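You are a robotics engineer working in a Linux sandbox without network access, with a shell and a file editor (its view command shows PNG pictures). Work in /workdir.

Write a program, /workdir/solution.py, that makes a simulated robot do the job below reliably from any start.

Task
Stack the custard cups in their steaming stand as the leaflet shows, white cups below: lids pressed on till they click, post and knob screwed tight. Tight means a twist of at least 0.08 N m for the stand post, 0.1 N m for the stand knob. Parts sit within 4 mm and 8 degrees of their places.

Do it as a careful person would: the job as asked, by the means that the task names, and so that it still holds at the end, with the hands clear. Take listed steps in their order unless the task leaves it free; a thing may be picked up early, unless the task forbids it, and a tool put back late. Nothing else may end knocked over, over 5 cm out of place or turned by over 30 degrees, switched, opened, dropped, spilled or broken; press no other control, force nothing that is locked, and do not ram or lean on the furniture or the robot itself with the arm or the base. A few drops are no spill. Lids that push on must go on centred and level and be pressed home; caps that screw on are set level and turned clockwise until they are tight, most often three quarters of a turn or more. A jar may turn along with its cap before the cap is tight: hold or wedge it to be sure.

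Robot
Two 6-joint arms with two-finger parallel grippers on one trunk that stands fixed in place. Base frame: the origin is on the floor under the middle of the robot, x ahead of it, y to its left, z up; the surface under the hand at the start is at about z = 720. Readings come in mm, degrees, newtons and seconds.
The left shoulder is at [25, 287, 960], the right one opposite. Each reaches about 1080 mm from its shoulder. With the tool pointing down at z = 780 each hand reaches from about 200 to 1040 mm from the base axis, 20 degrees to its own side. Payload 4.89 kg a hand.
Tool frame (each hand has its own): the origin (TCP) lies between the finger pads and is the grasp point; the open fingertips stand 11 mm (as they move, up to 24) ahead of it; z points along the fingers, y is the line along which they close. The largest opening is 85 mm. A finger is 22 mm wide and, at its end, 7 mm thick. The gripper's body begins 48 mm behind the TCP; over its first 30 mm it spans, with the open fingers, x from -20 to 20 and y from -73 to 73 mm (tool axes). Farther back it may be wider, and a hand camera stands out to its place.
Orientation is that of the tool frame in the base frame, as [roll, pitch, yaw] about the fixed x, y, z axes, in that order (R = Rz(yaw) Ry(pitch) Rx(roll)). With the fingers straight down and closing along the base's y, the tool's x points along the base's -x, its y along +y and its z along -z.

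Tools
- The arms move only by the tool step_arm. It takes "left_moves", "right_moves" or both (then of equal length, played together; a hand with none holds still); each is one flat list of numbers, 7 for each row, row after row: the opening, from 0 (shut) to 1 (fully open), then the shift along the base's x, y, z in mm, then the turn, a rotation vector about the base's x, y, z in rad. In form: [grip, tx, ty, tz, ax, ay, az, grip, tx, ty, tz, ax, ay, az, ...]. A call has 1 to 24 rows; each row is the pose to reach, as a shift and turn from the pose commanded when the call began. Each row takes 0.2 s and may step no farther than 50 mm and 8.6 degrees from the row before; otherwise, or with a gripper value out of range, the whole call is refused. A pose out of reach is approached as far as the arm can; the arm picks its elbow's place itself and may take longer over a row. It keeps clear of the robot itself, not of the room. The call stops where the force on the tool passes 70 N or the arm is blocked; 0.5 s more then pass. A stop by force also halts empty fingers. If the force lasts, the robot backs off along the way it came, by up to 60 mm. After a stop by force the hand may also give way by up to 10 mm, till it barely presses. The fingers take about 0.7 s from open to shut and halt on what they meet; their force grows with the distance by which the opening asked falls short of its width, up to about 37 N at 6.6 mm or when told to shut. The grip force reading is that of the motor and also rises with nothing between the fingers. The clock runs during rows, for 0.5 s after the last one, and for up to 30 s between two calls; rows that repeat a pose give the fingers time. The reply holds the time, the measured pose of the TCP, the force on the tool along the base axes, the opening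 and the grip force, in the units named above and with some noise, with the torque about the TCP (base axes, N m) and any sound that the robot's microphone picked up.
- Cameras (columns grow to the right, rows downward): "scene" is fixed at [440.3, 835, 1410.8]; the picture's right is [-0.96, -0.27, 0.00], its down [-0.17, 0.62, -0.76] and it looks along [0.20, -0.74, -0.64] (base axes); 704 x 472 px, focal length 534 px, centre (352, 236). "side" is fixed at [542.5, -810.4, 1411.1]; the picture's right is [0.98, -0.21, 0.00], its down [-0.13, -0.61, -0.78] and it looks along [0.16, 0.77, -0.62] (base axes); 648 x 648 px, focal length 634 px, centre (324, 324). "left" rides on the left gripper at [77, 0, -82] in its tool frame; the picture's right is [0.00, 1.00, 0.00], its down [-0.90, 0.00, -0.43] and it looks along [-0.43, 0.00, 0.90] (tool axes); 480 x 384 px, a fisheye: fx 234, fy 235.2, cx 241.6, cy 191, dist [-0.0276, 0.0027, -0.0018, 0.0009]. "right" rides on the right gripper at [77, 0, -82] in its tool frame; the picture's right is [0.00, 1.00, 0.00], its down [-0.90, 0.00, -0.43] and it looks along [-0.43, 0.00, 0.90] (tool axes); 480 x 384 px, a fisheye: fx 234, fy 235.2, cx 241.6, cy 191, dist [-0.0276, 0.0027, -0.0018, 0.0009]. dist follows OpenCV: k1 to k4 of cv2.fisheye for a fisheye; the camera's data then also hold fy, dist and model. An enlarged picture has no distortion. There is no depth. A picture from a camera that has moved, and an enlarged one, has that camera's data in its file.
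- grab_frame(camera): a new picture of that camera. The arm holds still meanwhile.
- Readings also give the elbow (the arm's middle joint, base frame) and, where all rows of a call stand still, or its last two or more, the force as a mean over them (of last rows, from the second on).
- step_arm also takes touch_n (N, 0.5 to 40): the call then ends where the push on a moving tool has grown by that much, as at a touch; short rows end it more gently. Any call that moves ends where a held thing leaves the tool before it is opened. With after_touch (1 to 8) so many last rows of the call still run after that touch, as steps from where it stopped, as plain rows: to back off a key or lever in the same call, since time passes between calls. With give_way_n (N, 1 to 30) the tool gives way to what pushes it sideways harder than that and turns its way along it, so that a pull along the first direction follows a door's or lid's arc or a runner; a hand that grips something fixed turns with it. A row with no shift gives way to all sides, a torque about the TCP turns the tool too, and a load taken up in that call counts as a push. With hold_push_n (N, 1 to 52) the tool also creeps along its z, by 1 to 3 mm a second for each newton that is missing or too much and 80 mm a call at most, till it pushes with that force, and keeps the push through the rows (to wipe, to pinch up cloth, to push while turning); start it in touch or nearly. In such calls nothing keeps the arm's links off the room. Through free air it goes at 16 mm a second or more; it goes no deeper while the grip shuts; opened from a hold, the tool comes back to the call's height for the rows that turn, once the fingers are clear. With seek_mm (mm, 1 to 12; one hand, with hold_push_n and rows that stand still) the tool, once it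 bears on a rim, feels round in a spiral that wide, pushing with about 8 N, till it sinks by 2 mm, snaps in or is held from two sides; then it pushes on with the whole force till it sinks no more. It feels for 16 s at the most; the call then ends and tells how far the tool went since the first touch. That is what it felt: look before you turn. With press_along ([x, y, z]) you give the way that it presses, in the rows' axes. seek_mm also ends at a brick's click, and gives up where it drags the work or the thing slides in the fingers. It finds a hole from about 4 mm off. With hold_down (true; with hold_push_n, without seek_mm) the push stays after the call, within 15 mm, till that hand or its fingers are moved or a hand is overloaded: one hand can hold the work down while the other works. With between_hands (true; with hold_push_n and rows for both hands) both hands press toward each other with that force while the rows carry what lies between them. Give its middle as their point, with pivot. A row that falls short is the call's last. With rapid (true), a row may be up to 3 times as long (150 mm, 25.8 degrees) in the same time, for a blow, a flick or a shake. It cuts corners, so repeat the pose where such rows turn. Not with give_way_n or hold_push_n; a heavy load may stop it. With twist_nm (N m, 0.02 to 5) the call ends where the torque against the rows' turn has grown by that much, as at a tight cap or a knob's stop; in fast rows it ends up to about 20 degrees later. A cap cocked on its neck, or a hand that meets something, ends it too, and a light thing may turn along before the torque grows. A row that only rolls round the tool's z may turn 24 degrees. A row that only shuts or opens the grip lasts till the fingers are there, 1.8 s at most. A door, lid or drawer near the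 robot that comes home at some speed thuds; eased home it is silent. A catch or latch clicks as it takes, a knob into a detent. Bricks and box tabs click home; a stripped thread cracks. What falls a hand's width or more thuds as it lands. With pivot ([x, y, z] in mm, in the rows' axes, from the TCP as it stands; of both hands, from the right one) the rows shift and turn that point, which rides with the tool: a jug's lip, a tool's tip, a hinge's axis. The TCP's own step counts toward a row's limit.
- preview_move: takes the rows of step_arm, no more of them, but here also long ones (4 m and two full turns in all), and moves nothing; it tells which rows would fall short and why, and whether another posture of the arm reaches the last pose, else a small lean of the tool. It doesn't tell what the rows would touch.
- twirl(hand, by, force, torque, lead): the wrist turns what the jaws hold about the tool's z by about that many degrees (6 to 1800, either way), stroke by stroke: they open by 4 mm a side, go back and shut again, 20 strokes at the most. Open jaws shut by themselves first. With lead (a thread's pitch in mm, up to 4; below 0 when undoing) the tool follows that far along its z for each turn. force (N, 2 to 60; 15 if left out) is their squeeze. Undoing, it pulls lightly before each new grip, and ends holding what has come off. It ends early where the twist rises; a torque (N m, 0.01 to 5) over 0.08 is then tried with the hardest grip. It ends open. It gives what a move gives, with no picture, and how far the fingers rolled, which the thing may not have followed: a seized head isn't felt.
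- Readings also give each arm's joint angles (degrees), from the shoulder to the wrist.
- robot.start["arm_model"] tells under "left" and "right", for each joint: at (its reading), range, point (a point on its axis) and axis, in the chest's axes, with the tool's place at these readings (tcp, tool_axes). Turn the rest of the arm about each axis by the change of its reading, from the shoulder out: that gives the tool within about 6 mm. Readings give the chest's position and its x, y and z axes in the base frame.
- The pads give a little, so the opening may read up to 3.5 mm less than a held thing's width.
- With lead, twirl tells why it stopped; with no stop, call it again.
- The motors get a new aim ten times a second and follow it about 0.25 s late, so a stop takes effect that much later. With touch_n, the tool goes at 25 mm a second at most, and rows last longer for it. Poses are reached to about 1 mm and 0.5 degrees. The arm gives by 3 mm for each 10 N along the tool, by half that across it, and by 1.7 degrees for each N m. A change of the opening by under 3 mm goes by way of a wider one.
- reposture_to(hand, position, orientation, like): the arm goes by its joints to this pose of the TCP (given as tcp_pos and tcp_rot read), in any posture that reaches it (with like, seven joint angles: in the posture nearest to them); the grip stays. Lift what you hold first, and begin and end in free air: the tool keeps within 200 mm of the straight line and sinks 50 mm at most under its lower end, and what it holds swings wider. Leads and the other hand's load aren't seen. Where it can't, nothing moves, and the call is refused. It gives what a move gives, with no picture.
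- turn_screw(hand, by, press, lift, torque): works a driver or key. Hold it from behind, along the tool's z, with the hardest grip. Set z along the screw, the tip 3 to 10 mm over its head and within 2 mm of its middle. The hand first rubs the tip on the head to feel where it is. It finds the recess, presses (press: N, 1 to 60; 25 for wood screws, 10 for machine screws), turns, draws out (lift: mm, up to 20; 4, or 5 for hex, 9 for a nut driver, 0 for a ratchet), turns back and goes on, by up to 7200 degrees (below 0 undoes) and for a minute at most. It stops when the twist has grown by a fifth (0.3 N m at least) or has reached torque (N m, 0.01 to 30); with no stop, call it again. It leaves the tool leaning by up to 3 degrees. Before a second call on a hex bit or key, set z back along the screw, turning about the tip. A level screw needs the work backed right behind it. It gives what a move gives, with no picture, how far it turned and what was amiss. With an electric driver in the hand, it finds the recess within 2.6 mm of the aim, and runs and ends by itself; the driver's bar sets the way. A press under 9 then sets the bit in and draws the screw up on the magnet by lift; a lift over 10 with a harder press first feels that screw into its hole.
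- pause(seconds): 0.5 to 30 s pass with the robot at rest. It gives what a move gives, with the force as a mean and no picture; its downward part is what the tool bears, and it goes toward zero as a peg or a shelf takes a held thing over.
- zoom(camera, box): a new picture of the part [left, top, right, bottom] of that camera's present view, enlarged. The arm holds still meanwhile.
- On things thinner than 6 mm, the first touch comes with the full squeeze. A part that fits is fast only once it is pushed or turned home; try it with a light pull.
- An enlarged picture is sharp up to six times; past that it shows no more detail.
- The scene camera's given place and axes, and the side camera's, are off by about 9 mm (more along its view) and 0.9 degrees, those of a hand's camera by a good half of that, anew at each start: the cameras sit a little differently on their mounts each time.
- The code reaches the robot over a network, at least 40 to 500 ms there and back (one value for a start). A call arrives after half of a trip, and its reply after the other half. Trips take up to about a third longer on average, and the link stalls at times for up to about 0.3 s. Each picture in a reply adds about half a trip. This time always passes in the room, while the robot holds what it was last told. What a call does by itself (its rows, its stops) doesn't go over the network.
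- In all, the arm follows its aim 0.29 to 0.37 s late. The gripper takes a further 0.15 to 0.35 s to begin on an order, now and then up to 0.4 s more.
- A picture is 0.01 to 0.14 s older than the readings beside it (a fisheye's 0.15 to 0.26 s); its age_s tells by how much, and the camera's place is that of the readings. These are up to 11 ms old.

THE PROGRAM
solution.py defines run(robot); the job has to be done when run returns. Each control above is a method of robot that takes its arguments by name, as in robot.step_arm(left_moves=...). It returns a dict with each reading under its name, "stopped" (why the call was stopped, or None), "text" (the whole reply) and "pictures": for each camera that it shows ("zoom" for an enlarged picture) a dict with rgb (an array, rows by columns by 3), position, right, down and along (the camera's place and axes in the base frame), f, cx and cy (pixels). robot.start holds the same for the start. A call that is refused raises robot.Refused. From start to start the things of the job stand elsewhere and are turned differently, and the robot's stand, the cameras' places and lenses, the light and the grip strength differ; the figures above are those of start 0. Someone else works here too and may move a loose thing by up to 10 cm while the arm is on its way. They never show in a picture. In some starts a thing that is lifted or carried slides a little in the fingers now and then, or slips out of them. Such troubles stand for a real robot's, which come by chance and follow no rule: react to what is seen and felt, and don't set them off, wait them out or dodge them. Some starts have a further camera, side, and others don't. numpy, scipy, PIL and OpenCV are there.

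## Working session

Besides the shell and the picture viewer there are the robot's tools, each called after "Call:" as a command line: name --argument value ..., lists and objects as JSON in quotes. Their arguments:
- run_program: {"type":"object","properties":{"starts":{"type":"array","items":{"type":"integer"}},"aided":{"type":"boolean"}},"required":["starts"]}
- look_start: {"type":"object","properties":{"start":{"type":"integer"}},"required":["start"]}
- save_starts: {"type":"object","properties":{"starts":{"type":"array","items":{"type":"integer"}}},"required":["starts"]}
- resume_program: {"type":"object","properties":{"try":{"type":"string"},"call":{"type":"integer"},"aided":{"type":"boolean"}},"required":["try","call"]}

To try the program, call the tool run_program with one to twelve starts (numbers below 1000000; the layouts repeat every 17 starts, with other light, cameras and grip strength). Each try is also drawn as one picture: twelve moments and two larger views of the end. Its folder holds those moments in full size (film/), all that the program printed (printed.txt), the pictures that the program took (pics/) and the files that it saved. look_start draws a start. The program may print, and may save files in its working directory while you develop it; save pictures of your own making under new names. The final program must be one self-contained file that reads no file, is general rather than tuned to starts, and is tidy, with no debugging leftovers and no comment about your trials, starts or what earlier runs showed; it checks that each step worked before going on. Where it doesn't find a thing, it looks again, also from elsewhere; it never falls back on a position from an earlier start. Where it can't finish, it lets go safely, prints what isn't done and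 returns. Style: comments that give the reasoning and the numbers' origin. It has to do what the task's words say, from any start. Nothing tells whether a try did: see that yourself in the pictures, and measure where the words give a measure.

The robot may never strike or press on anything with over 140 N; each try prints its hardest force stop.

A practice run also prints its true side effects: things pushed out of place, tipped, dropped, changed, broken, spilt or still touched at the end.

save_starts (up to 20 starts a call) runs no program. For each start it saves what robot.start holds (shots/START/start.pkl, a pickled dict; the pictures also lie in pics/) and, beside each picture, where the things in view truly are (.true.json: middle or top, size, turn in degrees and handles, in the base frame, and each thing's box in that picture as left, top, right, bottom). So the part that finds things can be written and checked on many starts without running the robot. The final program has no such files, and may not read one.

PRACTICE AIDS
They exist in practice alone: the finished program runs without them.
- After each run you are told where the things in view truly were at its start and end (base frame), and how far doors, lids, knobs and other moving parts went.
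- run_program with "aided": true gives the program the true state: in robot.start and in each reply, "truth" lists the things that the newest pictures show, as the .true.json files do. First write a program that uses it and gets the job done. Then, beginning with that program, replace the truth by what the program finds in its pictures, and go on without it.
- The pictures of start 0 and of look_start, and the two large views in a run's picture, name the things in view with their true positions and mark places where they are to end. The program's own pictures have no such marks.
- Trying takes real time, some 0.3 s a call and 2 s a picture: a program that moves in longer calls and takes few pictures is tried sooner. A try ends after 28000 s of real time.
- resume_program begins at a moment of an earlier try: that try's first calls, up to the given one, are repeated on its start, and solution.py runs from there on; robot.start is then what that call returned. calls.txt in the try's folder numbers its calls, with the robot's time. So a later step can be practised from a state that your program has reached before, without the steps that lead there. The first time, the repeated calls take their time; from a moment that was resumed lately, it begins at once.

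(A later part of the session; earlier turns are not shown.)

Call:
run_program --starts '[34,37,38,40,41,42,44,45,47,49]'

```text
start 34: the program ran to its end; ended at 1053 s after 464 calls; force stops 0; side effects: none; picture: runs/012_start34/film.png
truly, at the start (base frame, mm): stand foot middle [830.0, 53.0, 742.0], turned -91.0 degrees; cup tier middle [839.0, 261.0, 756.0], turned -91.0 degrees; vanilla custard cup middle [826.0, 400.0, 749.0], turned -70.0 degrees; vanilla custard cup middle [694.0, 129.0, 749.0], turned -91.0 degrees; vanilla custard cup middle [604.0, -2.0, 749.0], turned 101.0 degrees; cup tier middle [831.0, -155.0, 756.0], turned -91.0 degrees; chocolate custard cup middle [674.0, -98.0, 749.0], turned -3.0 degrees; chocolate custard cup middle [835.0, -387.0, 747.0], turned -125.0 degrees; chocolate custard cup middle [676.0, -390.0, 746.0], turned 133.0 degrees; drip cover middle [669.0, 391.0, 737.0], turned -91.0 degrees; stand post middle [863.0, -318.0, 799.0], turned -91.0 degrees; cup lid middle [602.0, 253.0, 734.0], turned -120.0 degrees; cup lid middle [586.0, 135.0, 734.0], turned 117.0 degrees; cup lid middle [698.0, 246.0, 734.0], turned 113.0 degrees; cup lid middle [590.0, -97.0, 734.0], turned 166.0 degrees; cup lid middle [604.0, -176.0, 734.0], turned -91.0 degrees
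truly, at the end (base frame, mm): stand foot middle [831.0, 53.0, 742.0], turned -91.0 degrees; cup tier middle [832.0, 53.0, 772.0], turned -98.0 degrees; vanilla custard cup middle [866.0, 95.0, 769.0], turned -67.0 degrees; vanilla custard cup middle [853.0, 4.0, 769.0], turned -50.0 degrees; vanilla custard cup middle [780.0, 60.0, 769.0], turned 102.0 degrees; cup tier middle [832.0, 53.0, 828.0], turned -102.0 degrees; chocolate custard cup middle [866.0, 92.0, 825.0], turned 38.0 degrees; chocolate custard cup middle [781.0, 63.0, 825.0], turned -76.0 degrees; chocolate custard cup middle [848.0, 4.0, 825.0], turned -140.0 degrees; drip cover middle [831.0, 54.0, 865.0], turned -153.0 degrees; stand post middle [831.0, 53.0, 816.0], turned -68.0 degrees; cup lid middle [853.0, 4.0, 788.0], turned -91.0 degrees; cup lid middle [780.0, 60.0, 788.0], turned 110.0 degrees; cup lid middle [866.0, 95.0, 788.0], turned 132.0 degrees; cup lid middle [848.0, 4.0, 844.0], turned 154.0 degrees; cup lid middle [866.0, 92.0, 844.0], turned -37.0 degrees
setback at 16: the fingers met something on their way round the cover
setback at 16: the fingers met something on their way round the cover
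setback at 17: the knob is not where it was seen
setback at 17: the knob is not where it was seen
setback at 17: the knob is not where it was seen
stacked 17 cpu 150

start 37: the program ran to its end; ended at 699 s after 279 calls; force stops 0; side effects: none; picture: runs/012_start37/film.png
truly, at the start (base frame, mm): stand foot middle [875.0, 108.0, 742.0], turned -88.0 degrees; cup tier middle [875.0, 316.0, 756.0], turned -88.0 degrees; vanilla custard cup middle [734.0, 230.0, 749.0], turned 167.0 degrees; vanilla custard cup middle [846.0, 450.0, 749.0], turned 87.0 degrees; vanilla custard cup middle [738.0, 85.0, 749.0], turned -88.0 degrees; cup tier middle [873.0, -84.0, 756.0], turned -177.0 degrees; chocolate custard cup middle [734.0, -16.0, 749.0], turned -169.0 degrees; chocolate custard cup middle [821.0, -249.0, 749.0], turned -98.0 degrees; chocolate custard cup middle [852.0, -408.0, 741.0], turned -149.0 degrees; drip cover middle [698.0, 438.0, 737.0], turned -88.0 degrees; stand post middle [925.0, -261.0, 799.0], turned -88.0 degrees; cup lid middle [649.0, 267.0, 734.0], turned -88.0 degrees; cup lid middle [651.0, 175.0, 734.0], turned -88.0 degrees; cup lid middle [611.0, 77.0, 733.0], turned 43.0 degrees; cup lid middle [656.0, -20.0, 734.0], turned 81.0 degrees; cup lid middle [643.0, -145.0, 734.0], turned 24.0 degrees
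truly, at the end (base frame, mm): stand foot middle [875.0, 108.0, 742.0], turned -88.0 degrees; cup tier middle [875.0, 107.0, 772.0], turned -96.0 degrees; vanilla custard cup middle [823.0, 112.0, 769.0], turned 161.0 degrees; vanilla custard cup middle [907.0, 149.0, 769.0], turned 171.0 degrees; vanilla custard cup middle [898.0, 59.0, 769.0], turned 36.0 degrees; cup tier middle [874.0, -84.0, 756.0], turned -177.0 degrees; chocolate custard cup middle [734.0, -16.0, 749.0], turned -169.0 degrees; chocolate custard cup middle [821.0, -249.0, 749.0], turned -98.0 degrees; chocolate custard cup middle [852.0, -408.0, 741.0], turned -149.0 degrees; drip cover middle [698.0, 438.0, 737.0], turned -88.0 degrees; stand post middle [875.0, 108.0, 816.0], turned -54.0 degrees; cup lid middle [898.0, 59.0, 788.0], turned -119.0 degrees; cup lid middle [651.0, 175.0, 734.0], turned -88.0 degrees; cup lid middle [907.0, 149.0, 788.0], turned 72.0 degrees; cup lid middle [656.0, -20.0, 734.0], turned 81.0 degrees; cup lid middle [643.0, -145.0, 734.0], turned 24.0 degrees
setback at 4: the white cup is not where it was seen
setback at 8: no yellow lid was found
setback at 8: no yellow lid was found
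setback at 8: no yellow lid was found
stacked 8 cpu 134

start 38: the program ran to its end; ended at 689 s after 240 calls; force stops 0; side effects: none; picture: runs/012_start38/film.png
truly, at the start (base frame, mm): stand foot middle [928.0, 140.0, 742.0], turned -90.0 degrees; cup tier middle [933.0, 348.0, 756.0], turned -90.0 degrees; vanilla custard cup middle [790.0, 305.0, 749.0], turned -90.0 degrees; vanilla custard cup middle [790.0, 213.0, 749.0], turned -90.0 degrees; vanilla custard cup middle [700.0, 300.0, 749.0], turned 166.0 degrees; cup tier middle [933.0, -68.0, 756.0], turned -90.0 degrees; chocolate custard cup middle [769.0, 17.0, 749.0], turned 89.0 degrees; chocolate custard cup middle [1044.0, -269.0, 746.0], turned 148.0 degrees; chocolate custard cup middle [780.0, 91.0, 749.0], turned -66.0 degrees; drip cover middle [760.0, 475.0, 737.0], turned -90.0 degrees; stand post middle [968.0, -230.0, 799.0], turned -90.0 degrees; cup lid middle [914.0, 490.0, 734.0], turned -59.0 degrees; cup lid middle [673.0, 223.0, 734.0], turned 1.0 degrees; cup lid middle [670.0, 126.0, 734.0], turned -146.0 degrees; cup lid middle [673.0, 9.0, 734.0], turned 41.0 degrees; cup lid middle [802.0, -102.0, 734.0], turned 77.0 degrees
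truly, at the end (base frame, mm): stand foot middle [890.0, 141.0, 742.0], turned -88.0 degrees; cup tier middle [891.0, 142.0, 772.0], turned -96.0 degrees; vanilla custard cup middle [922.0, 184.0, 769.0], turned 2.0 degrees; vanilla custard cup middle [728.0, 139.0, 749.0], turned 16.0 degrees; vanilla custard cup middle [912.0, 94.0, 769.0], turned -130.0 degrees; cup tier middle [933.0, -68.0, 756.0], turned -90.0 degrees; chocolate custard cup middle [769.0, 17.0, 749.0], turned 89.0 degrees; chocolate custard cup middle [1044.0, -269.0, 746.0], turned 148.0 degrees; chocolate custard cup middle [780.0, 91.0, 749.0], turned -66.0 degrees; drip cover middle [760.0, 475.0, 737.0], turned -90.0 degrees; stand post middle [890.0, 141.0, 816.0], turned -56.0 degrees; cup lid middle [914.0, 490.0, 734.0], turned -59.0 degrees; cup lid middle [673.0, 223.0, 734.0], turned 1.0 degrees; cup lid middle [670.0, 126.0, 734.0], turned -146.0 degrees; cup lid middle [673.0, 9.0, 734.0], turned 41.0 degrees; cup lid middle [802.0, -102.0, 734.0], turned 77.0 degrees
setback at 4: the white cup slipped out of the fingers
setback at 4: the white cup is not where it was seen
setback at 5: no white cup was found
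setback at 5: the white cup is not where it was seen
setback at 5: no white cup was found
stacked 5 cpu 139

start 40: the program ran to its end; ended at 659 s after 253 calls; force stops 0; side effects: none; picture: runs/012_start40/film.png
truly, at the start (base frame, mm): stand foot middle [528.0, 190.0, 742.0], turned -90.0 degrees; cup tier middle [533.0, 398.0, 756.0], turned -90.0 degrees; vanilla custard cup middle [407.0, 353.0, 749.0], turned -92.0 degrees; vanilla custard cup middle [395.0, 428.0, 749.0], turned -5.0 degrees; vanilla custard cup middle [394.0, 197.0, 749.0], turned 93.0 degrees; cup tier middle [533.0, -18.0, 756.0], turned -90.0 degrees; chocolate custard cup middle [383.0, 103.0, 749.0], turned -2.0 degrees; chocolate custard cup middle [390.0, -43.0, 749.0], turned -90.0 degrees; chocolate custard cup middle [624.0, -156.0, 749.0], turned 1.0 degrees; drip cover middle [341.0, 558.0, 737.0], turned -1.0 degrees; stand post middle [568.0, -180.0, 799.0], turned -90.0 degrees; cup lid middle [273.0, 341.0, 734.0], turned 167.0 degrees; cup lid middle [306.0, 263.0, 734.0], turned -90.0 degrees; cup lid middle [293.0, 176.0, 734.0], turned -180.0 degrees; cup lid middle [265.0, 84.0, 734.0], turned 125.0 degrees; cup lid middle [301.0, -128.0, 734.0], turned 42.0 degrees
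truly, at the end (base frame, mm): stand foot middle [528.0, 190.0, 742.0], turned -90.0 degrees; cup tier middle [529.0, 190.0, 772.0], turned -99.0 degrees; vanilla custard cup middle [548.0, 141.0, 769.0], turned -132.0 degrees; vanilla custard cup middle [477.0, 198.0, 769.0], turned -29.0 degrees; vanilla custard cup middle [563.0, 230.0, 769.0], turned 113.0 degrees; cup tier middle [533.0, -18.0, 756.0], turned -90.0 degrees; chocolate custard cup middle [383.0, 103.0, 749.0], turned -2.0 degrees; chocolate custard cup middle [390.0, -43.0, 749.0], turned -90.0 degrees; chocolate custard cup middle [624.0, -156.0, 749.0], turned 1.0 degrees; drip cover middle [341.0, 558.0, 737.0], turned -1.0 degrees; stand post middle [528.0, 190.0, 816.0], turned -58.0 degrees; cup lid middle [273.0, 341.0, 734.0], turned 168.0 degrees; cup lid middle [563.0, 230.0, 788.0], turned -130.0 degrees; cup lid middle [548.0, 141.0, 788.0], turned 161.0 degrees; cup lid middle [265.0, 84.0, 734.0], turned 126.0 degrees; cup lid middle [301.0, -128.0, 734.0], turned 42.0 degrees
setback at 1: the teal lid did not stay where it was seen
setback at 4: the white cup is not where it was seen
setback at 8: the fingers did not close on the yellow lid
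setback at 8: row 1 steps farther than a row can; nothing moved
setback at 8: row 1 steps farther than a row can; nothing moved
FAILED [250, 658.7] Refused('row 1 steps farther than a row can; nothing moved')
stacked 8 cpu 103

start 41: the program ran to its end; ended at 1145 s after 445 calls; force stops 0; side effects: none; picture: runs/012_start41/film.png
truly, at the start (base frame, mm): stand foot middle [940.0, 143.0, 742.0], turned -90.0 degrees; cup tier middle [945.0, 351.0, 756.0], turned -90.0 degrees; vanilla custard cup middle [797.0, 342.0, 749.0], turned -120.0 degrees; vanilla custard cup middle [802.0, 216.0, 749.0], turned -90.0 degrees; vanilla custard cup middle [802.0, 124.0, 749.0], turned -90.0 degrees; cup tier middle [945.0, -65.0, 756.0], turned -90.0 degrees; chocolate custard cup middle [802.0, 2.0, 749.0], turned -90.0 degrees; chocolate custard cup middle [918.0, -203.0, 749.0], turned -173.0 degrees; chocolate custard cup middle [961.0, -276.0, 749.0], turned 93.0 degrees; drip cover middle [740.0, 512.0, 737.0], turned -108.0 degrees; stand post middle [980.0, -227.0, 799.0], turned -90.0 degrees; cup lid middle [684.0, 322.0, 734.0], turned 141.0 degrees; cup lid middle [718.0, 216.0, 734.0], turned -90.0 degrees; cup lid middle [713.0, 114.0, 734.0], turned 90.0 degrees; cup lid middle [718.0, 2.0, 734.0], turned -90.0 degrees; cup lid middle [757.0, -89.0, 734.0], turned -159.0 degrees
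truly, at the end (base frame, mm): stand foot middle [913.0, 170.0, 742.0], turned -89.0 degrees; cup tier middle [913.0, 170.0, 772.0], turned -96.0 degrees; vanilla custard cup middle [944.0, 211.0, 769.0], turned -25.0 degrees; vanilla custard cup middle [860.0, 174.0, 769.0], turned -94.0 degrees; vanilla custard cup middle [934.0, 121.0, 769.0], turned -104.0 degrees; cup tier middle [914.0, 170.0, 828.0], turned -100.0 degrees; chocolate custard cup middle [947.0, 212.0, 825.0], turned -48.0 degrees; chocolate custard cup middle [933.0, 119.0, 825.0], turned -121.0 degrees; chocolate custard cup middle [861.0, 179.0, 825.0], turned 124.0 degrees; drip cover middle [912.0, 169.0, 865.0], turned -108.0 degrees; stand post middle [913.0, 170.0, 816.0], turned -56.0 degrees; cup lid middle [944.0, 211.0, 788.0], turned 147.0 degrees; cup lid middle [934.0, 121.0, 788.0], turned -120.0 degrees; cup lid middle [860.0, 174.0, 788.0], turned 59.0 degrees; cup lid middle [947.0, 212.0, 844.0], turned -53.0 degrees; cup lid middle [933.0, 119.0, 844.0], turned -174.0 degrees
setback at 16: the fingers met something on their way round the cover
setback at 18: the knob does not sit in its place
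setback at 18: the knob did not come tight
setback at 18: the knob did not come tight
stacked 18 cpu 105

start 42: the program ran to its end; ended at 1150 s after 430 calls; force stops 0; side effects: none; picture: runs/012_start42/film.png
truly, at the start (base frame, mm): stand foot middle [828.0, 40.0, 742.0], turned -90.0 degrees; cup tier middle [833.0, 248.0, 756.0], turned -90.0 degrees; vanilla custard cup middle [698.0, 212.0, 749.0], turned 116.0 degrees; vanilla custard cup middle [678.0, 126.0, 749.0], turned -67.0 degrees; vanilla custard cup middle [673.0, -14.0, 749.0], turned 156.0 degrees; cup tier middle [833.0, -168.0, 756.0], turned -90.0 degrees; chocolate custard cup middle [690.0, -101.0, 749.0], turned -90.0 degrees; chocolate custard cup middle [778.0, -381.0, 749.0], turned -123.0 degrees; chocolate custard cup middle [559.0, -344.0, 747.0], turned 51.0 degrees; drip cover middle [660.0, 375.0, 737.0], turned -90.0 degrees; stand post middle [868.0, -330.0, 799.0], turned -90.0 degrees; cup lid middle [606.0, 205.0, 734.0], turned -90.0 degrees; cup lid middle [578.0, 103.0, 734.0], turned 73.0 degrees; cup lid middle [585.0, 13.0, 734.0], turned -7.0 degrees; cup lid middle [578.0, -76.0, 734.0], turned -83.0 degrees; cup lid middle [627.0, -180.0, 734.0], turned -33.0 degrees
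truly, at the end (base frame, mm): stand foot middle [828.0, 40.0, 742.0], turned -90.0 degrees; cup tier middle [829.0, 41.0, 772.0], turned -96.0 degrees; vanilla custard cup middle [777.0, 46.0, 769.0], turned 107.0 degrees; vanilla custard cup middle [859.0, 83.0, 769.0], turned -38.0 degrees; vanilla custard cup middle [851.0, -7.0, 769.0], turned -150.0 degrees; cup tier middle [829.0, 40.0, 828.0], turned -93.0 degrees; chocolate custard cup middle [859.0, 83.0, 825.0], turned -42.0 degrees; chocolate custard cup middle [853.0, -7.0, 825.0], turned -132.0 degrees; chocolate custard cup middle [776.0, 43.0, 825.0], turned 87.0 degrees; drip cover middle [829.0, 39.0, 865.0], turned -114.0 degrees; stand post middle [828.0, 40.0, 816.0], turned -69.0 degrees; cup lid middle [859.0, 83.0, 788.0], turned -56.0 degrees; cup lid middle [851.0, -7.0, 788.0], turned 6.0 degrees; cup lid middle [777.0, 46.0, 788.0], turned -9.0 degrees; cup lid middle [859.0, 83.0, 844.0], turned -37.0 degrees; cup lid middle [853.0, -7.0, 844.0], turned -26.0 degrees
setback at 17: the knob is not where it was seen
stacked 18 cpu 126

start 44: the program ran to its end; ended at 1167 s after 460 calls; force stops 0; side effects: none; picture: runs/012_start44/film.png
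truly, at the start (base frame, mm): stand foot middle [928.0, 190.0, 742.0], turned -90.0 degrees; cup tier middle [933.0, 398.0, 756.0], turned -90.0 degrees; vanilla custard cup middle [792.0, 372.0, 749.0], turned -173.0 degrees; vanilla custard cup middle [795.0, 298.0, 749.0], turned -173.0 degrees; vanilla custard cup middle [785.0, -147.0, 749.0], turned -16.0 degrees; cup tier middle [933.0, -18.0, 756.0], turned -90.0 degrees; chocolate custard cup middle [788.0, -38.0, 749.0], turned 90.0 degrees; chocolate custard cup middle [674.0, -210.0, 749.0], turned 178.0 degrees; chocolate custard cup middle [1038.0, -207.0, 747.0], turned 85.0 degrees; drip cover middle [746.0, 590.0, 737.0], turned 98.0 degrees; stand post middle [968.0, -180.0, 799.0], turned -90.0 degrees; cup lid middle [708.0, 340.0, 734.0], turned 58.0 degrees; cup lid middle [677.0, 239.0, 734.0], turned 148.0 degrees; cup lid middle [675.0, 139.0, 734.0], turned -147.0 degrees; cup lid middle [787.0, 128.0, 734.0], turned -2.0 degrees; cup lid middle [671.0, 12.0, 734.0], turned -97.0 degrees
truly, at the end (base frame, mm): stand foot middle [895.0, 207.0, 742.0], turned -88.0 degrees; cup tier middle [896.0, 206.0, 772.0], turned -94.0 degrees; vanilla custard cup middle [926.0, 249.0, 769.0], turned -127.0 degrees; vanilla custard cup middle [920.0, 159.0, 769.0], turned 83.0 degrees; vanilla custard cup middle [843.0, 212.0, 769.0], turned -31.0 degrees; cup tier middle [896.0, 207.0, 828.0], turned -91.0 degrees; chocolate custard cup middle [922.0, 160.0, 825.0], turned 88.0 degrees; chocolate custard cup middle [923.0, 252.0, 825.0], turned -122.0 degrees; chocolate custard cup middle [842.0, 208.0, 825.0], turned 104.0 degrees; drip cover middle [894.0, 206.0, 865.0], turned 37.0 degrees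; stand post middle [895.0, 207.0, 816.0], turned -67.0 degrees; cup lid middle [843.0, 212.0, 788.0], turned 91.0 degrees; cup lid middle [920.0, 159.0, 788.0], turned 58.0 degrees; cup lid middle [926.0, 249.0, 788.0], turned -117.0 degrees; cup lid middle [922.0, 160.0, 844.0], turned -40.0 degrees; cup lid middle [923.0, 252.0, 844.0], turned -65.0 degrees
setback at 16: the fingers met something on their way round the cover
setback at 16: the fingers met something on their way round the cover
setback at 17: the knob is not where it was seen
setback at 17: no arm can bring the knob to its place
setback at 17: the knob is not where it was seen
stacked 17 cpu 139

start 45: the program ran to its end; ended at 965 s after 419 calls; force stops 0; side effects: none; picture: runs/012_start45/film.png
truly, at the start (base frame, mm): stand foot middle [778.0, 240.0, 742.0], turned -90.0 degrees; cup tier middle [783.0, 448.0, 756.0], turned -90.0 degrees; vanilla custard cup middle [640.0, 405.0, 749.0], turned -90.0 degrees; vanilla custard cup middle [640.0, 313.0, 749.0], turned -90.0 degrees; vanilla custard cup middle [640.0, 221.0, 749.0], turned -90.0 degrees; cup tier middle [783.0, 32.0, 756.0], turned -90.0 degrees; chocolate custard cup middle [623.0, 128.0, 749.0], turned -49.0 degrees; chocolate custard cup middle [614.0, -181.0, 749.0], turned -60.0 degrees; chocolate custard cup middle [725.0, -223.0, 741.0], turned -134.0 degrees; drip cover middle [632.0, 671.0, 737.0], turned 51.0 degrees; stand post middle [818.0, -130.0, 799.0], turned -90.0 degrees; cup lid middle [556.0, 405.0, 734.0], turned -90.0 degrees; cup lid middle [556.0, 313.0, 734.0], turned -90.0 degrees; cup lid middle [544.0, 233.0, 734.0], turned -167.0 degrees; cup lid middle [512.0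, 133.0, 733.0], turned 176.0 degrees; cup lid middle [609.0, -77.0, 734.0], turned -113.0 degrees
truly, at the end (base frame, mm): stand foot middle [777.0, 241.0, 742.0], turned -89.0 degrees; cup tier middle [778.0, 242.0, 772.0], turned -95.0 degrees; vanilla custard cup middle [809.0, 285.0, 769.0], turned -84.0 degrees; vanilla custard cup middle [726.0, 245.0, 769.0], turned -96.0 degrees; vanilla custard cup middle [801.0, 194.0, 769.0], turned -106.0 degrees; cup tier middle [778.0, 242.0, 828.0], turned -95.0 degrees; chocolate custard cup middle [801.0, 194.0, 825.0], turned -66.0 degrees; chocolate custard cup middle [808.0, 284.0, 825.0], turned 6.0 degrees; chocolate custard cup middle [725.0, 247.0, 825.0], turned -98.0 degrees; drip cover middle [777.0, 241.0, 865.0], turned 17.0 degrees; stand post middle [777.0, 241.0, 816.0], turned -56.0 degrees; cup lid middle [809.0, 285.0, 788.0], turned -111.0 degrees; cup lid middle [801.0, 194.0, 788.0], turned -165.0 degrees; cup lid middle [726.0, 245.0, 788.0], turned 160.0 degrees; cup lid middle [801.0, 194.0, 844.0], turned 154.0 degrees; cup lid middle [808.0, 284.0, 844.0], turned -57.0 degrees
setback at 17: the knob slipped out of the fingers
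setback at 17: the fingers met something on their way round the knob
setback at 17: the knob is not where it was seen
stacked 17 cpu 140

start 47: the program ran to its end; ended at 1117 s after 468 calls; force stops 0; side effects: none; picture: runs/012_start47/film.png
truly, at the start (base frame, mm): stand foot middle [828.0, 40.0, 742.0], turned -90.0 degrees; cup tier middle [833.0, 248.0, 756.0], turned -90.0 degrees; vanilla custard cup middle [690.0, 205.0, 749.0], turned -90.0 degrees; vanilla custard cup middle [690.0, 113.0, 749.0], turned -90.0 degrees; vanilla custard cup middle [690.0, 21.0, 749.0], turned -90.0 degrees; cup tier middle [833.0, -168.0, 756.0], turned -90.0 degrees; chocolate custard cup middle [690.0, -101.0, 749.0], turned -90.0 degrees; chocolate custard cup middle [835.0, -409.0, 745.0], turned -123.0 degrees; chocolate custard cup middle [701.0, -311.0, 749.0], turned 112.0 degrees; drip cover middle [621.0, 413.0, 737.0], turned 131.0 degrees; stand post middle [868.0, -330.0, 799.0], turned -90.0 degrees; cup lid middle [580.0, 239.0, 734.0], turned 54.0 degrees; cup lid middle [570.0, 111.0, 734.0], turned -78.0 degrees; cup lid middle [585.0, 13.0, 734.0], turned 153.0 degrees; cup lid middle [606.0, -101.0, 734.0], turned -90.0 degrees; cup lid middle [658.0, -404.0, 732.0], turned 134.0 degrees
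truly, at the end (base frame, mm): stand foot middle [828.0, 40.0, 742.0], turned -90.0 degrees; cup tier middle [829.0, 39.0, 772.0], turned -98.0 degrees; vanilla custard cup middle [778.0, 48.0, 769.0], turned -99.0 degrees; vanilla custard cup middle [848.0, -11.0, 769.0], turned -51.0 degrees; vanilla custard cup middle [863.0, 81.0, 769.0], turned -58.0 degrees; cup tier middle [829.0, 40.0, 828.0], turned -99.0 degrees; chocolate custard cup middle [861.0, 81.0, 825.0], turned -50.0 degrees; chocolate custard cup middle [777.0, 49.0, 825.0], turned -92.0 degrees; chocolate custard cup middle [849.0, -10.0, 825.0], turned 82.0 degrees; drip cover middle [828.0, 39.0, 865.0], turned 73.0 degrees; stand post middle [828.0, 40.0, 816.0], turned -68.0 degrees; cup lid middle [778.0, 48.0, 788.0], turned 16.0 degrees; cup lid middle [863.0, 81.0, 788.0], turned -49.0 degrees; cup lid middle [848.0, -11.0, 788.0], turned -167.0 degrees; cup lid middle [861.0, 81.0, 844.0], turned -52.0 degrees; cup lid middle [777.0, 49.0, 844.0], turned 174.0 degrees
setback at 16: the fingers met something on their way round the cover
setback at 16: the cover slipped out of the fingers
setback at 17: the knob is not where it was seen
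setback at 17: the knob does not sit in its place
setback at 17: the knob is not where it was seen
stacked 17 cpu 135

start 49: the program ran to its end; ended at 1073 s after 433 calls; force stops 0; side effects: none; picture: runs/012_start49/film.png
truly, at the start (base frame, mm): stand foot middle [828.0, 140.0, 742.0], turned -90.0 degrees; cup tier middle [833.0, 348.0, 756.0], turned -90.0 degrees; vanilla custard cup middle [700.0, 295.0, 749.0], turned 136.0 degrees; vanilla custard cup middle [690.0, 213.0, 749.0], turned -90.0 degrees; vanilla custard cup middle [678.0, 147.0, 749.0], turned -2.0 degrees; cup tier middle [833.0, -68.0, 756.0], turned -90.0 degrees; chocolate custard cup middle [689.0, -78.0, 749.0], turned 55.0 degrees; chocolate custard cup middle [668.0, -283.0, 749.0], turned 1.0 degrees; chocolate custard cup middle [823.0, -356.0, 741.0], turned 55.0 degrees; drip cover middle [660.0, 475.0, 737.0], turned -90.0 degrees; stand post middle [868.0, -230.0, 799.0], turned -90.0 degrees; cup lid middle [565.0, 319.0, 734.0], turned 35.0 degrees; cup lid middle [576.0, 217.0, 734.0], turned 92.0 degrees; cup lid middle [563.0, 126.0, 733.0], turned -114.0 degrees; cup lid middle [565.0, -1.0, 734.0], turned 5.0 degrees; cup lid middle [588.0, -94.0, 734.0], turned -75.0 degrees
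truly, at the end (base frame, mm): stand foot middle [828.0, 139.0, 742.0], turned -89.0 degrees; cup tier middle [829.0, 140.0, 772.0], turned -97.0 degrees; vanilla custard cup middle [860.0, 182.0, 769.0], turned 120.0 degrees; vanilla custard cup middle [850.0, 90.0, 769.0], turned -156.0 degrees; vanilla custard cup middle [776.0, 145.0, 769.0], turned -37.0 degrees; cup tier middle [829.0, 139.0, 828.0], turned -97.0 degrees; chocolate custard cup middle [861.0, 181.0, 825.0], turned 99.0 degrees; chocolate custard cup middle [849.0, 92.0, 825.0], turned 30.0 degrees; chocolate custard cup middle [775.0, 147.0, 825.0], turned 97.0 degrees; drip cover middle [828.0, 139.0, 865.0], turned -128.0 degrees; stand post middle [828.0, 139.0, 816.0], turned -54.0 degrees; cup lid middle [860.0, 182.0, 788.0], turned 55.0 degrees; cup lid middle [776.0, 145.0, 788.0], turned 131.0 degrees; cup lid middle [850.0, 90.0, 788.0], turned -134.0 degrees; cup lid middle [861.0, 181.0, 844.0], turned 46.0 degrees; cup lid middle [849.0, 92.0, 844.0], turned -86.0 degrees
setback at 11: the brown cup slipped out of the fingers
setback at 17: the knob is not where it was seen
setback at 17: the knob is not where it was seen
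setback at 17: the knob is not where it was seen
stacked 17 cpu 142
```

```bash
cd /workdir; sed -n '/> close_in yellow/,/> check/p' runs/012_start42/trace.txt | head -32 | cut -c1-170; grep -h TEXT runs/012_*/trace.txt | cut -c17- | sort | uniq -c | sort -rn | head; echo; for r in runs/012_*; do echo $r $(grep -B1 "TEXT.*click" $r/trace.txt | grep -o "hold_push_n': [0-9]*\|touch_n" | sed "s/hold_push_n': //" | tr '\n' ' '); done
```

```text
 139  375.6 > close_in yellow lid@[605.3 205.2 732.9]t14.7y1.3q0.44 plan(left,0,350,0.7)
 140  382.0     step_arm r 12r g68  [ 700.4 -116.6 1080.3] F [ 0.2 -0.4 -0.9] T [0.02, 0.03, -0.02] o 68.0 0.0  
 141  385.1     step_arm r 12r g68  [ 499.5 -559.9 1080.2] F [-0.6 -0.8  0.4] T [0.02, 0.0, 0.05] o 68.0 0.0  
 142  389.9     step_arm l 20r g76  [604.7 183.8 833.6] F [-0.2  0.5  0.4] T [0.01, -0.05, 0.01] o 76.6 0.1  
 143  389.9       fit 1 1 yellow lid@[606.2 204.7 728. ]t1.3y0.0q0.41 d [0. 0. 0.]
 143  389.9 < close_in False
 143  389.9 > close_in yellow lid@[606.2 204.7 728. ]t1.3y0.0q0.41 plan(left,0,350,0.6)
 144  395.1     step_arm l 6r g76  [606.4 206.5 824.6] F [ 0.2  0.6 -0.6] T [0.0, 0.0, -0.01] o 76.6 0.1  
 145  395.1       fit 1 1 yellow lid@[606.1 204.5 727.7]t0.4y0.0q0.42 d [0. 0. 0.]
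 146  397.2     step_arm l 5r g76  [606.1 205.6 774.3] F [-0.1  0.5  0.5] T [-0.03, -0.03, 0.03] o 76.6 0.0  
 147  397.2       fit 1 1 lid@[606.3 204.8 728. ]t0.3y0.0q0.42 d [0.2 0.3 0.3]
 147  397.2       fit 1 2 yellow lid@[606.2 204.7 727.8]t0.5y0.0q0.41 d [0.1 0.1 0.2]
 147  397.2       fit 1 2 yellow lid@[606.1 204.7 728. ]t0.0y0.0q0.41 d [-0.1  0.   0. ]
 148  399.6     step_arm l 3r g76 {'touch_n': 4} [606.1 205.5 747.9] F [0.1 0.3 0.5] T [0.02, 0.0, 0.0] o 76.6 0.0  
 148  399.6 < close_in True
 148  399.6 > grip left yellow lid@[606.1 204.7 728. ]t0.0y0.0q0.41
 149  401.7     step_arm l 4r g52  [606.1 205.5 747.9] F [-0.  -0.1  0.1] T [-0.04, 0.04, -0.03] o 59.0 12.8  
 150  403.5     step_arm l 5r g52  [605.8 204.6 779.1] F [-0.6  0.  -0.2] T [-0.03, -0.03, -0.03] o 59.0 13.4  
 150  403.5 < take left
 151  407.1     step_arm l 11r g52  [685.9 161.4 924.7] F [-0.5 -0.4  0.4] T [0.0, 0.01, 0.0] o 59.0 13.0  
 152  410.1     step_arm l 11r g52  [859.   83.3 854.8] F [ 0.1  0.9 -0.3] T [0.02, 0.01, -0.01] o 59.0 12.4  
 152  410.1 > sight_stand left white cup@[859.5  83.  748.1]t0.0y-0.5q0.32
 153  410.1       fit 6 1 pierced foot@[827.9  39.6 728. ]t0.0y0.2q0.31 d [ 0.1 -0.3 -0. ]
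 153  410.1       fit 4 1 tier@[828.3  39.7 744.1]t0.0y173.1q0.28 d [ 0.  -0.1 -0. ]
 153  410.1       fit 1 1 white cup@[860.5  82.3 748.1]t0.0y-0.7q0.28 d [ 0.7 -0.1  0. ]
 153  410.1 > sight_load left
 154  410.1       fit 1 1 yellow lid@[859.6  83.4 834.6]t0.6y29.5q0.47 d [ 0.4  0.1 -0.3]
 154  410.1 > seat left [860.5  82.3 781.1] 9
 155  412.1     step_arm l 2r g52  [860.2  82.5 815.7] F [0.  0.7 0.1] T [-0.03, 0.03, -0.01] o 59.0 12.4  
 155  412.1 > lower left [860.5  82.3 781.1]
 156  413.6     step_arm l 2r g52 {'touch_n': 4} [859.9  82.8 802.1] F [-0.2  0.8  0.6] T [-0.01, -0.01, 0.02] o 59.0 13.2 stopped in row 2 (left hand): TOUCH {'heard': '
 156  413.6 < lower 0.81

runs/012_start34
runs/012_start37
runs/012_start38
runs/012_start40
runs/012_start41
runs/012_start42
runs/012_start44
runs/012_start45
runs/012_start47
runs/012_start49
```

```bash
cd /workdir && for n in 34 44 47; do sed -n '/> close_in cover/,/> free_hand\|< take/p' runs/012_start$n/trace.txt | cut -c1-150 | grep -v "grip\|take\|< close"| head -24; echo; done
```

```text
 343  786.3 > close_in cover@[669.7 390.6 728.1]t1.0y-0.0q0.36 plan(left,0,10,1.9)
 344  790.2     step_arm r 12r g76  [ 684.1 -118.6 1081. ] F [-0.1 -0.7  0.6] T [0.06, -0.02, -0.01] o 76.2 0.0  
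 345  793.3     step_arm r 12r g76  [ 500.2 -560.5 1080.3] F [-0.8  0.9  0.4] T [0.01, -0.01, 0.0] o 76.2 0.1  
 346  797.5     step_arm l 17r g46  [670.4 390.1 831.6] F [-0.1 -1.   0.7] T [-0.03, -0.04, -0.01] o 45.7 0.0  
 347  797.5       fit 1 1 cover@[672.7 391.6 719.9]t0.2y-0.0q0.48 d [0. 0. 0.]
 347  797.5 > close_in cover@[672.7 391.6 719.9]t0.2y-0.0q0.48 plan(left,0,10,1.9)
 348  799.6     step_arm l 3r g46  [672.9 390.9 824.2] F [ 0.1  0.  -0.5] T [-0.01, 0.0, 0.03] o 45.7 0.0  
 349  799.6       fit 1 1 cover@[672.2 391.9 720.1]t0.1y-0.0q0.48 d [ 0. -0. -0.]
 350  801.7     step_arm l 5r g46  [673.3 390.7 773.5] F [ 0.   0.2 -0.2] T [0.04, 0.0, -0.01] o 45.7 0.0  
 351  801.7       fit 1 1 cover@[672.4 391.5 722.8]t0.2y-0.0q0.40 d [ 0.2 -0.4  2.6]
 351  801.7       fit 1 2 cover@[672.2 391.7 721.2]t0.4y-0.0q0.36 d [-0.  -0.1  1.1]
 351  801.7       fit 1 2 cover@[672.3 391.9 720. ]t0.0y-0.0q0.31 d [0.1 0.2 0. ]
 352  804.1     step_arm l 3r g46 {'touch_n': 4} [672.8 391.3 752.7] F [-0.4 -0.7  0.6] T [0.0, 0.02, 0.0] o 45.7 0.1 stopped in row 3 (left hand): TO
 352  804.1 > free_hand
 363  823.9 > close_in cover@[669.7 391.1 727.5]t1.9y0.0q0.35 plan(left,0,340,2.4)
 364  831.5     step_arm r 10r g85  [ 501.6 -561.2 1081.1] F [-1.   0.5  0.3] T [-0.04, -0.01, 0.03] o 85.3 0.1  
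 365  835.6     step_arm l 17r g46  [669.  387.9 831.8] F [-0.8 -0.3  0.2] T [-0.01, 0.01, 0.01] o 46.6 0.1  
 366  835.6       fit 1 1 cover@[672.6 390.2 719.7]t0.2y0.0q0.49 d [0. 0. 0.]
 366  835.6 > close_in cover@[672.6 390.2 719.7]t0.2y0.0q0.49 plan(left,0,340,2.4)
 367  837.7     step_arm l 3r g46  [672.6 389.4 823.7] F [-0.6 -0.3  0.2] T [0.01, -0.02, 0.01] o 46.6 0.0  
 368  837.7       fit 1 1 cover@[672.1 389.8 720.2]t0.1y0.0q0.48 d [ 0. -0. -0.]
 369  839.7     step_arm l 5r g46  [671.9 390.1 773.8] F [ 0.8  0.5 -0.6] T [-0.01, 0.01, 0.02] o 46.6 0.0  
 370  839.7       fit 1 1 cover@[672.1 389.7 722.7]t0.0y0.0q0.47 d [ 0.  -0.1  2.5]
 370  839.7       fit 1 2 cover@[672.  389.9 721.5]t0.5y0.0q0.39 d [-0.2  0.1  1.3]

 369  920.4 > close_in cover@[749.6 589.8 718.9]t1.9y-0.0q0.28 plan(left,0,30,2.3)
 370  925.7     step_arm l 16r g46  [749.7 591.7 824.8] F [ 0.3  0.4 -0.2] T [0.01, 0.0, 0.0] o 45.7 0.1  
 371  925.7       fit 1 1 cover@[749.5 591.9 719.4]t0.5y-0.0q0.38 d [-0.   0.   0.1]
 372  928.2     step_arm l 5r g46  [747.8 593.2 773.3] F [ 0.1 -0.1 -0.3] T [0.0, 0.01, 0.01] o 45.7 0.1  
 373  928.2       fit 1 1 cover@[749.4 591.8 721.8]t0.2y-0.0q0.36 d [-0.2 -0.1  2.4]
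 373  928.2       fit 1 2 cover@[749.4 591.7 720.6]t0.2y-0.0q0.32 d [-0.1 -0.1  1.2]
 373  928.2       fit 1 2 cover@[749.4 591.8 720. ]t0.0y-0.0q0.30 d [0. 0. 0.]
 374  931.2     step_arm l 3r g46 {'touch_n': 4} [748.4 592.7 752.5] F [-0.3  0.1  1.6] T [-0.02, -0.08, 0.01] o 45.7 0.1 stopped in row 3 (left hand)
 374  931.2 > free_hand
 385  954.6 > close_in cover@[746.8 589.7 726.2]t0.9y-0.0q0.32 plan(left,0,0,2.6)
 386  963.7     step_arm r 14r g85  [ 500.6 -560.1 1077.7] F [-0.3  0.3  0.7] T [0.02, -0.02, 0.02] o 85.2 0.1  
 387  968.1     step_arm l 17r g46  [746.5 589.9 832.2] F [ 0.1 -0.6 -0.2] T [0.01, 0.02, 0.03] o 45.9 0.0  
 388  968.1       fit 1 1 cover@[750.4 589.7 718.7]t0.3y-0.0q0.41 d [0. 0. 0.]
 388  968.1 > close_in cover@[750.4 589.7 718.7]t0.3y-0.0q0.41 plan(left,0,0,2.6)
 389  970.9     step_arm l 3r g46  [749.6 590.1 823.5] F [ 0.2  0.6 -0.1] T [-0.01, -0.03, -0.01] o 45.9 0.0  
 390  970.9       fit 1 1 cover@[750.3 590.  718.8]t0.3y-0.0q0.42 d [ 0. -0. -0.]
 391  973.4     step_arm l 5r g46  [748.6 591.6 771.6] F [ 0.3 -0.4 -0.9] T [-0.01, -0.04, 0.02] o 45.9 0.1  
 392  973.4       fit 1 1 cover@[750.2 589.6 721.6]t0.3y-0.0q0.40 d [-0.1 -0.4  2.8]
 392  973.4       fit 1 2 cover@[750.  589.8 720.4]t0.5y-0.0q0.34 d [-0.2 -0.2  1.6]
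 392  973.4       fit 1 2 cover@[750.1 589.8 720. ]t0.0y-0.0q0.32 d [ 0.1 -0.1  0. ]
 393  976.3     step_arm l 3r g46 {'touch_n': 4} [749.9 590.3 752.5] F [-0.5  0.6  1.2] T [-0.01, -0.01, -0.01] o 45.9 0.1 stopped in row 3 (left hand
 393  976.3 > free_hand
 404  999.0 > close_in cover@[747.  589.4 727.3]t1.0y-0.0q0.33 plan(left,0,60,2.8)
 405 1008.0     step_arm r 14r g85  [ 499.6 -558.9 1080.8] F [ 0.  -0.6  0.7] T [-0.01, -0.02, 0.02] o 85.2 0.0  

 346  855.5 > close_in cover@[621.7 413.1 727.1]t1.7y-0.0q0.35 plan(left,0,10,2.6)
 347  859.8     step_arm r 12r g76  [ 679.1 -127.3 1079.5] F [0.  0.5 0.1] T [0.02, -0.01, 0.01] o 76.1 0.0  
 348  863.0     step_arm r 12r g76  [ 500.7 -560.7 1080.5] F [ 0.2  1.4 -0.3] T [0.04, -0.01, 0.0] o 76.1 0.0  
 349  867.2     step_arm l 16r g46  [618.2 411.3 832.3] F [-0.2  0.5 -0.4] T [0.05, 0.0, 0.0] o 46.4 0.0  
 350  867.2       fit 1 1 cover@[624.6 413.4 719.1]t0.1y0.0q0.42 d [ 0. -0. -0.]
 350  867.2 > close_in cover@[624.6 413.4 719.1]t0.1y0.0q0.42 plan(left,0,10,2.6)
 351  869.6     step_arm l 3r g46  [625.6 412.5 823.6] F [ 0.   0.3 -0.1] T [0.0, 0.0, -0.03] o 46.4 0.1  
 352  869.6       fit 1 1 cover@[624.6 413.2 719.7]t0.2y0.0q0.42 d [-0.  -0.   0.2]
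 353  871.9     step_arm l 5r g46  [627.5 412.3 774. ] F [0.5 1.3 0.5] T [0.02, 0.01, 0.0] o 46.4 0.0  
 354  871.9       fit 1 1 cover@[624.5 413.1 722.4]t0.3y0.0q0.41 d [-0.1 -0.1  2.7]
 354  871.9       fit 1 2 cover@[624.4 413.1 721.1]t0.4y0.0q0.33 d [-0.3 -0.1  1.4]
 354  871.9       fit 1 2 cover@[624.4 413.4 720. ]t0.0y0.0q0.28 d [0.  0.3 0. ]
 355  874.7     step_arm l 3r g46 {'touch_n': 4} [623.9 413.6 752.6] F [ 0.4 -0.5  1.2] T [0.0, -0.01, -0.02] o 46.4 0.1 stopped in row 3 (left hand):
 355  874.7 > free_hand
 366  896.4 > close_in cover@[621.7 413.2 726.2]t1.2y0.0q0.35 plan(left,0,40,3.0)
 367  904.4     step_arm r 10r g85  [ 501.  -560.1 1079.2] F [-0.3  0.5 -0.7] T [-0.01, 0.0, 0.01] o 84.8 0.1  
 368  908.6     step_arm l 16r g46  [623.8 411.5 829.9] F [0.1 0.  0. ] T [0.02, -0.03, -0.02] o 46.4 0.0  
 369  908.6       fit 1 1 cover@[621.6 413.2 726.7]t1.4y0.0q0.40 d [ 0.  0. -0.]
 370  910.9     step_arm l 5r g46  [621.3 412.8 780.4] F [-0.9 -0.3 -0.3] T [0.01, 0.01, 0.04] o 46.4 0.1  
 371  910.9       fit 1 1 cover@[621.4 413.4 727.4]t0.6y0.0q0.34 d [-0.2  0.1  0.7]
 371  910.9       fit 1 2 cover@[621.5 413.2 727.1]t1.2y0.0q0.36 d [-0.1 -0.   0.4]
 371  910.9       fit 1 2 cover@[621.5 413.5 728. ]t0.0y0.0q0.34 d [-0.1  0.3  0. ]
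 372  913.6     step_arm l 3r g46 {'touch_n': 4} [621.  413.7 755.5] F [-0.3 -1.  -0.9] T [-0.01, -0.02, -0.01] o 46.4 0.0  
 373  915.9     step_arm l 4r g22  [621.2 413.7 755.8] F [ 0.  -0.2  0.1] T [-0.07, -0.18, 0.0] o 29.9 41.9  
```

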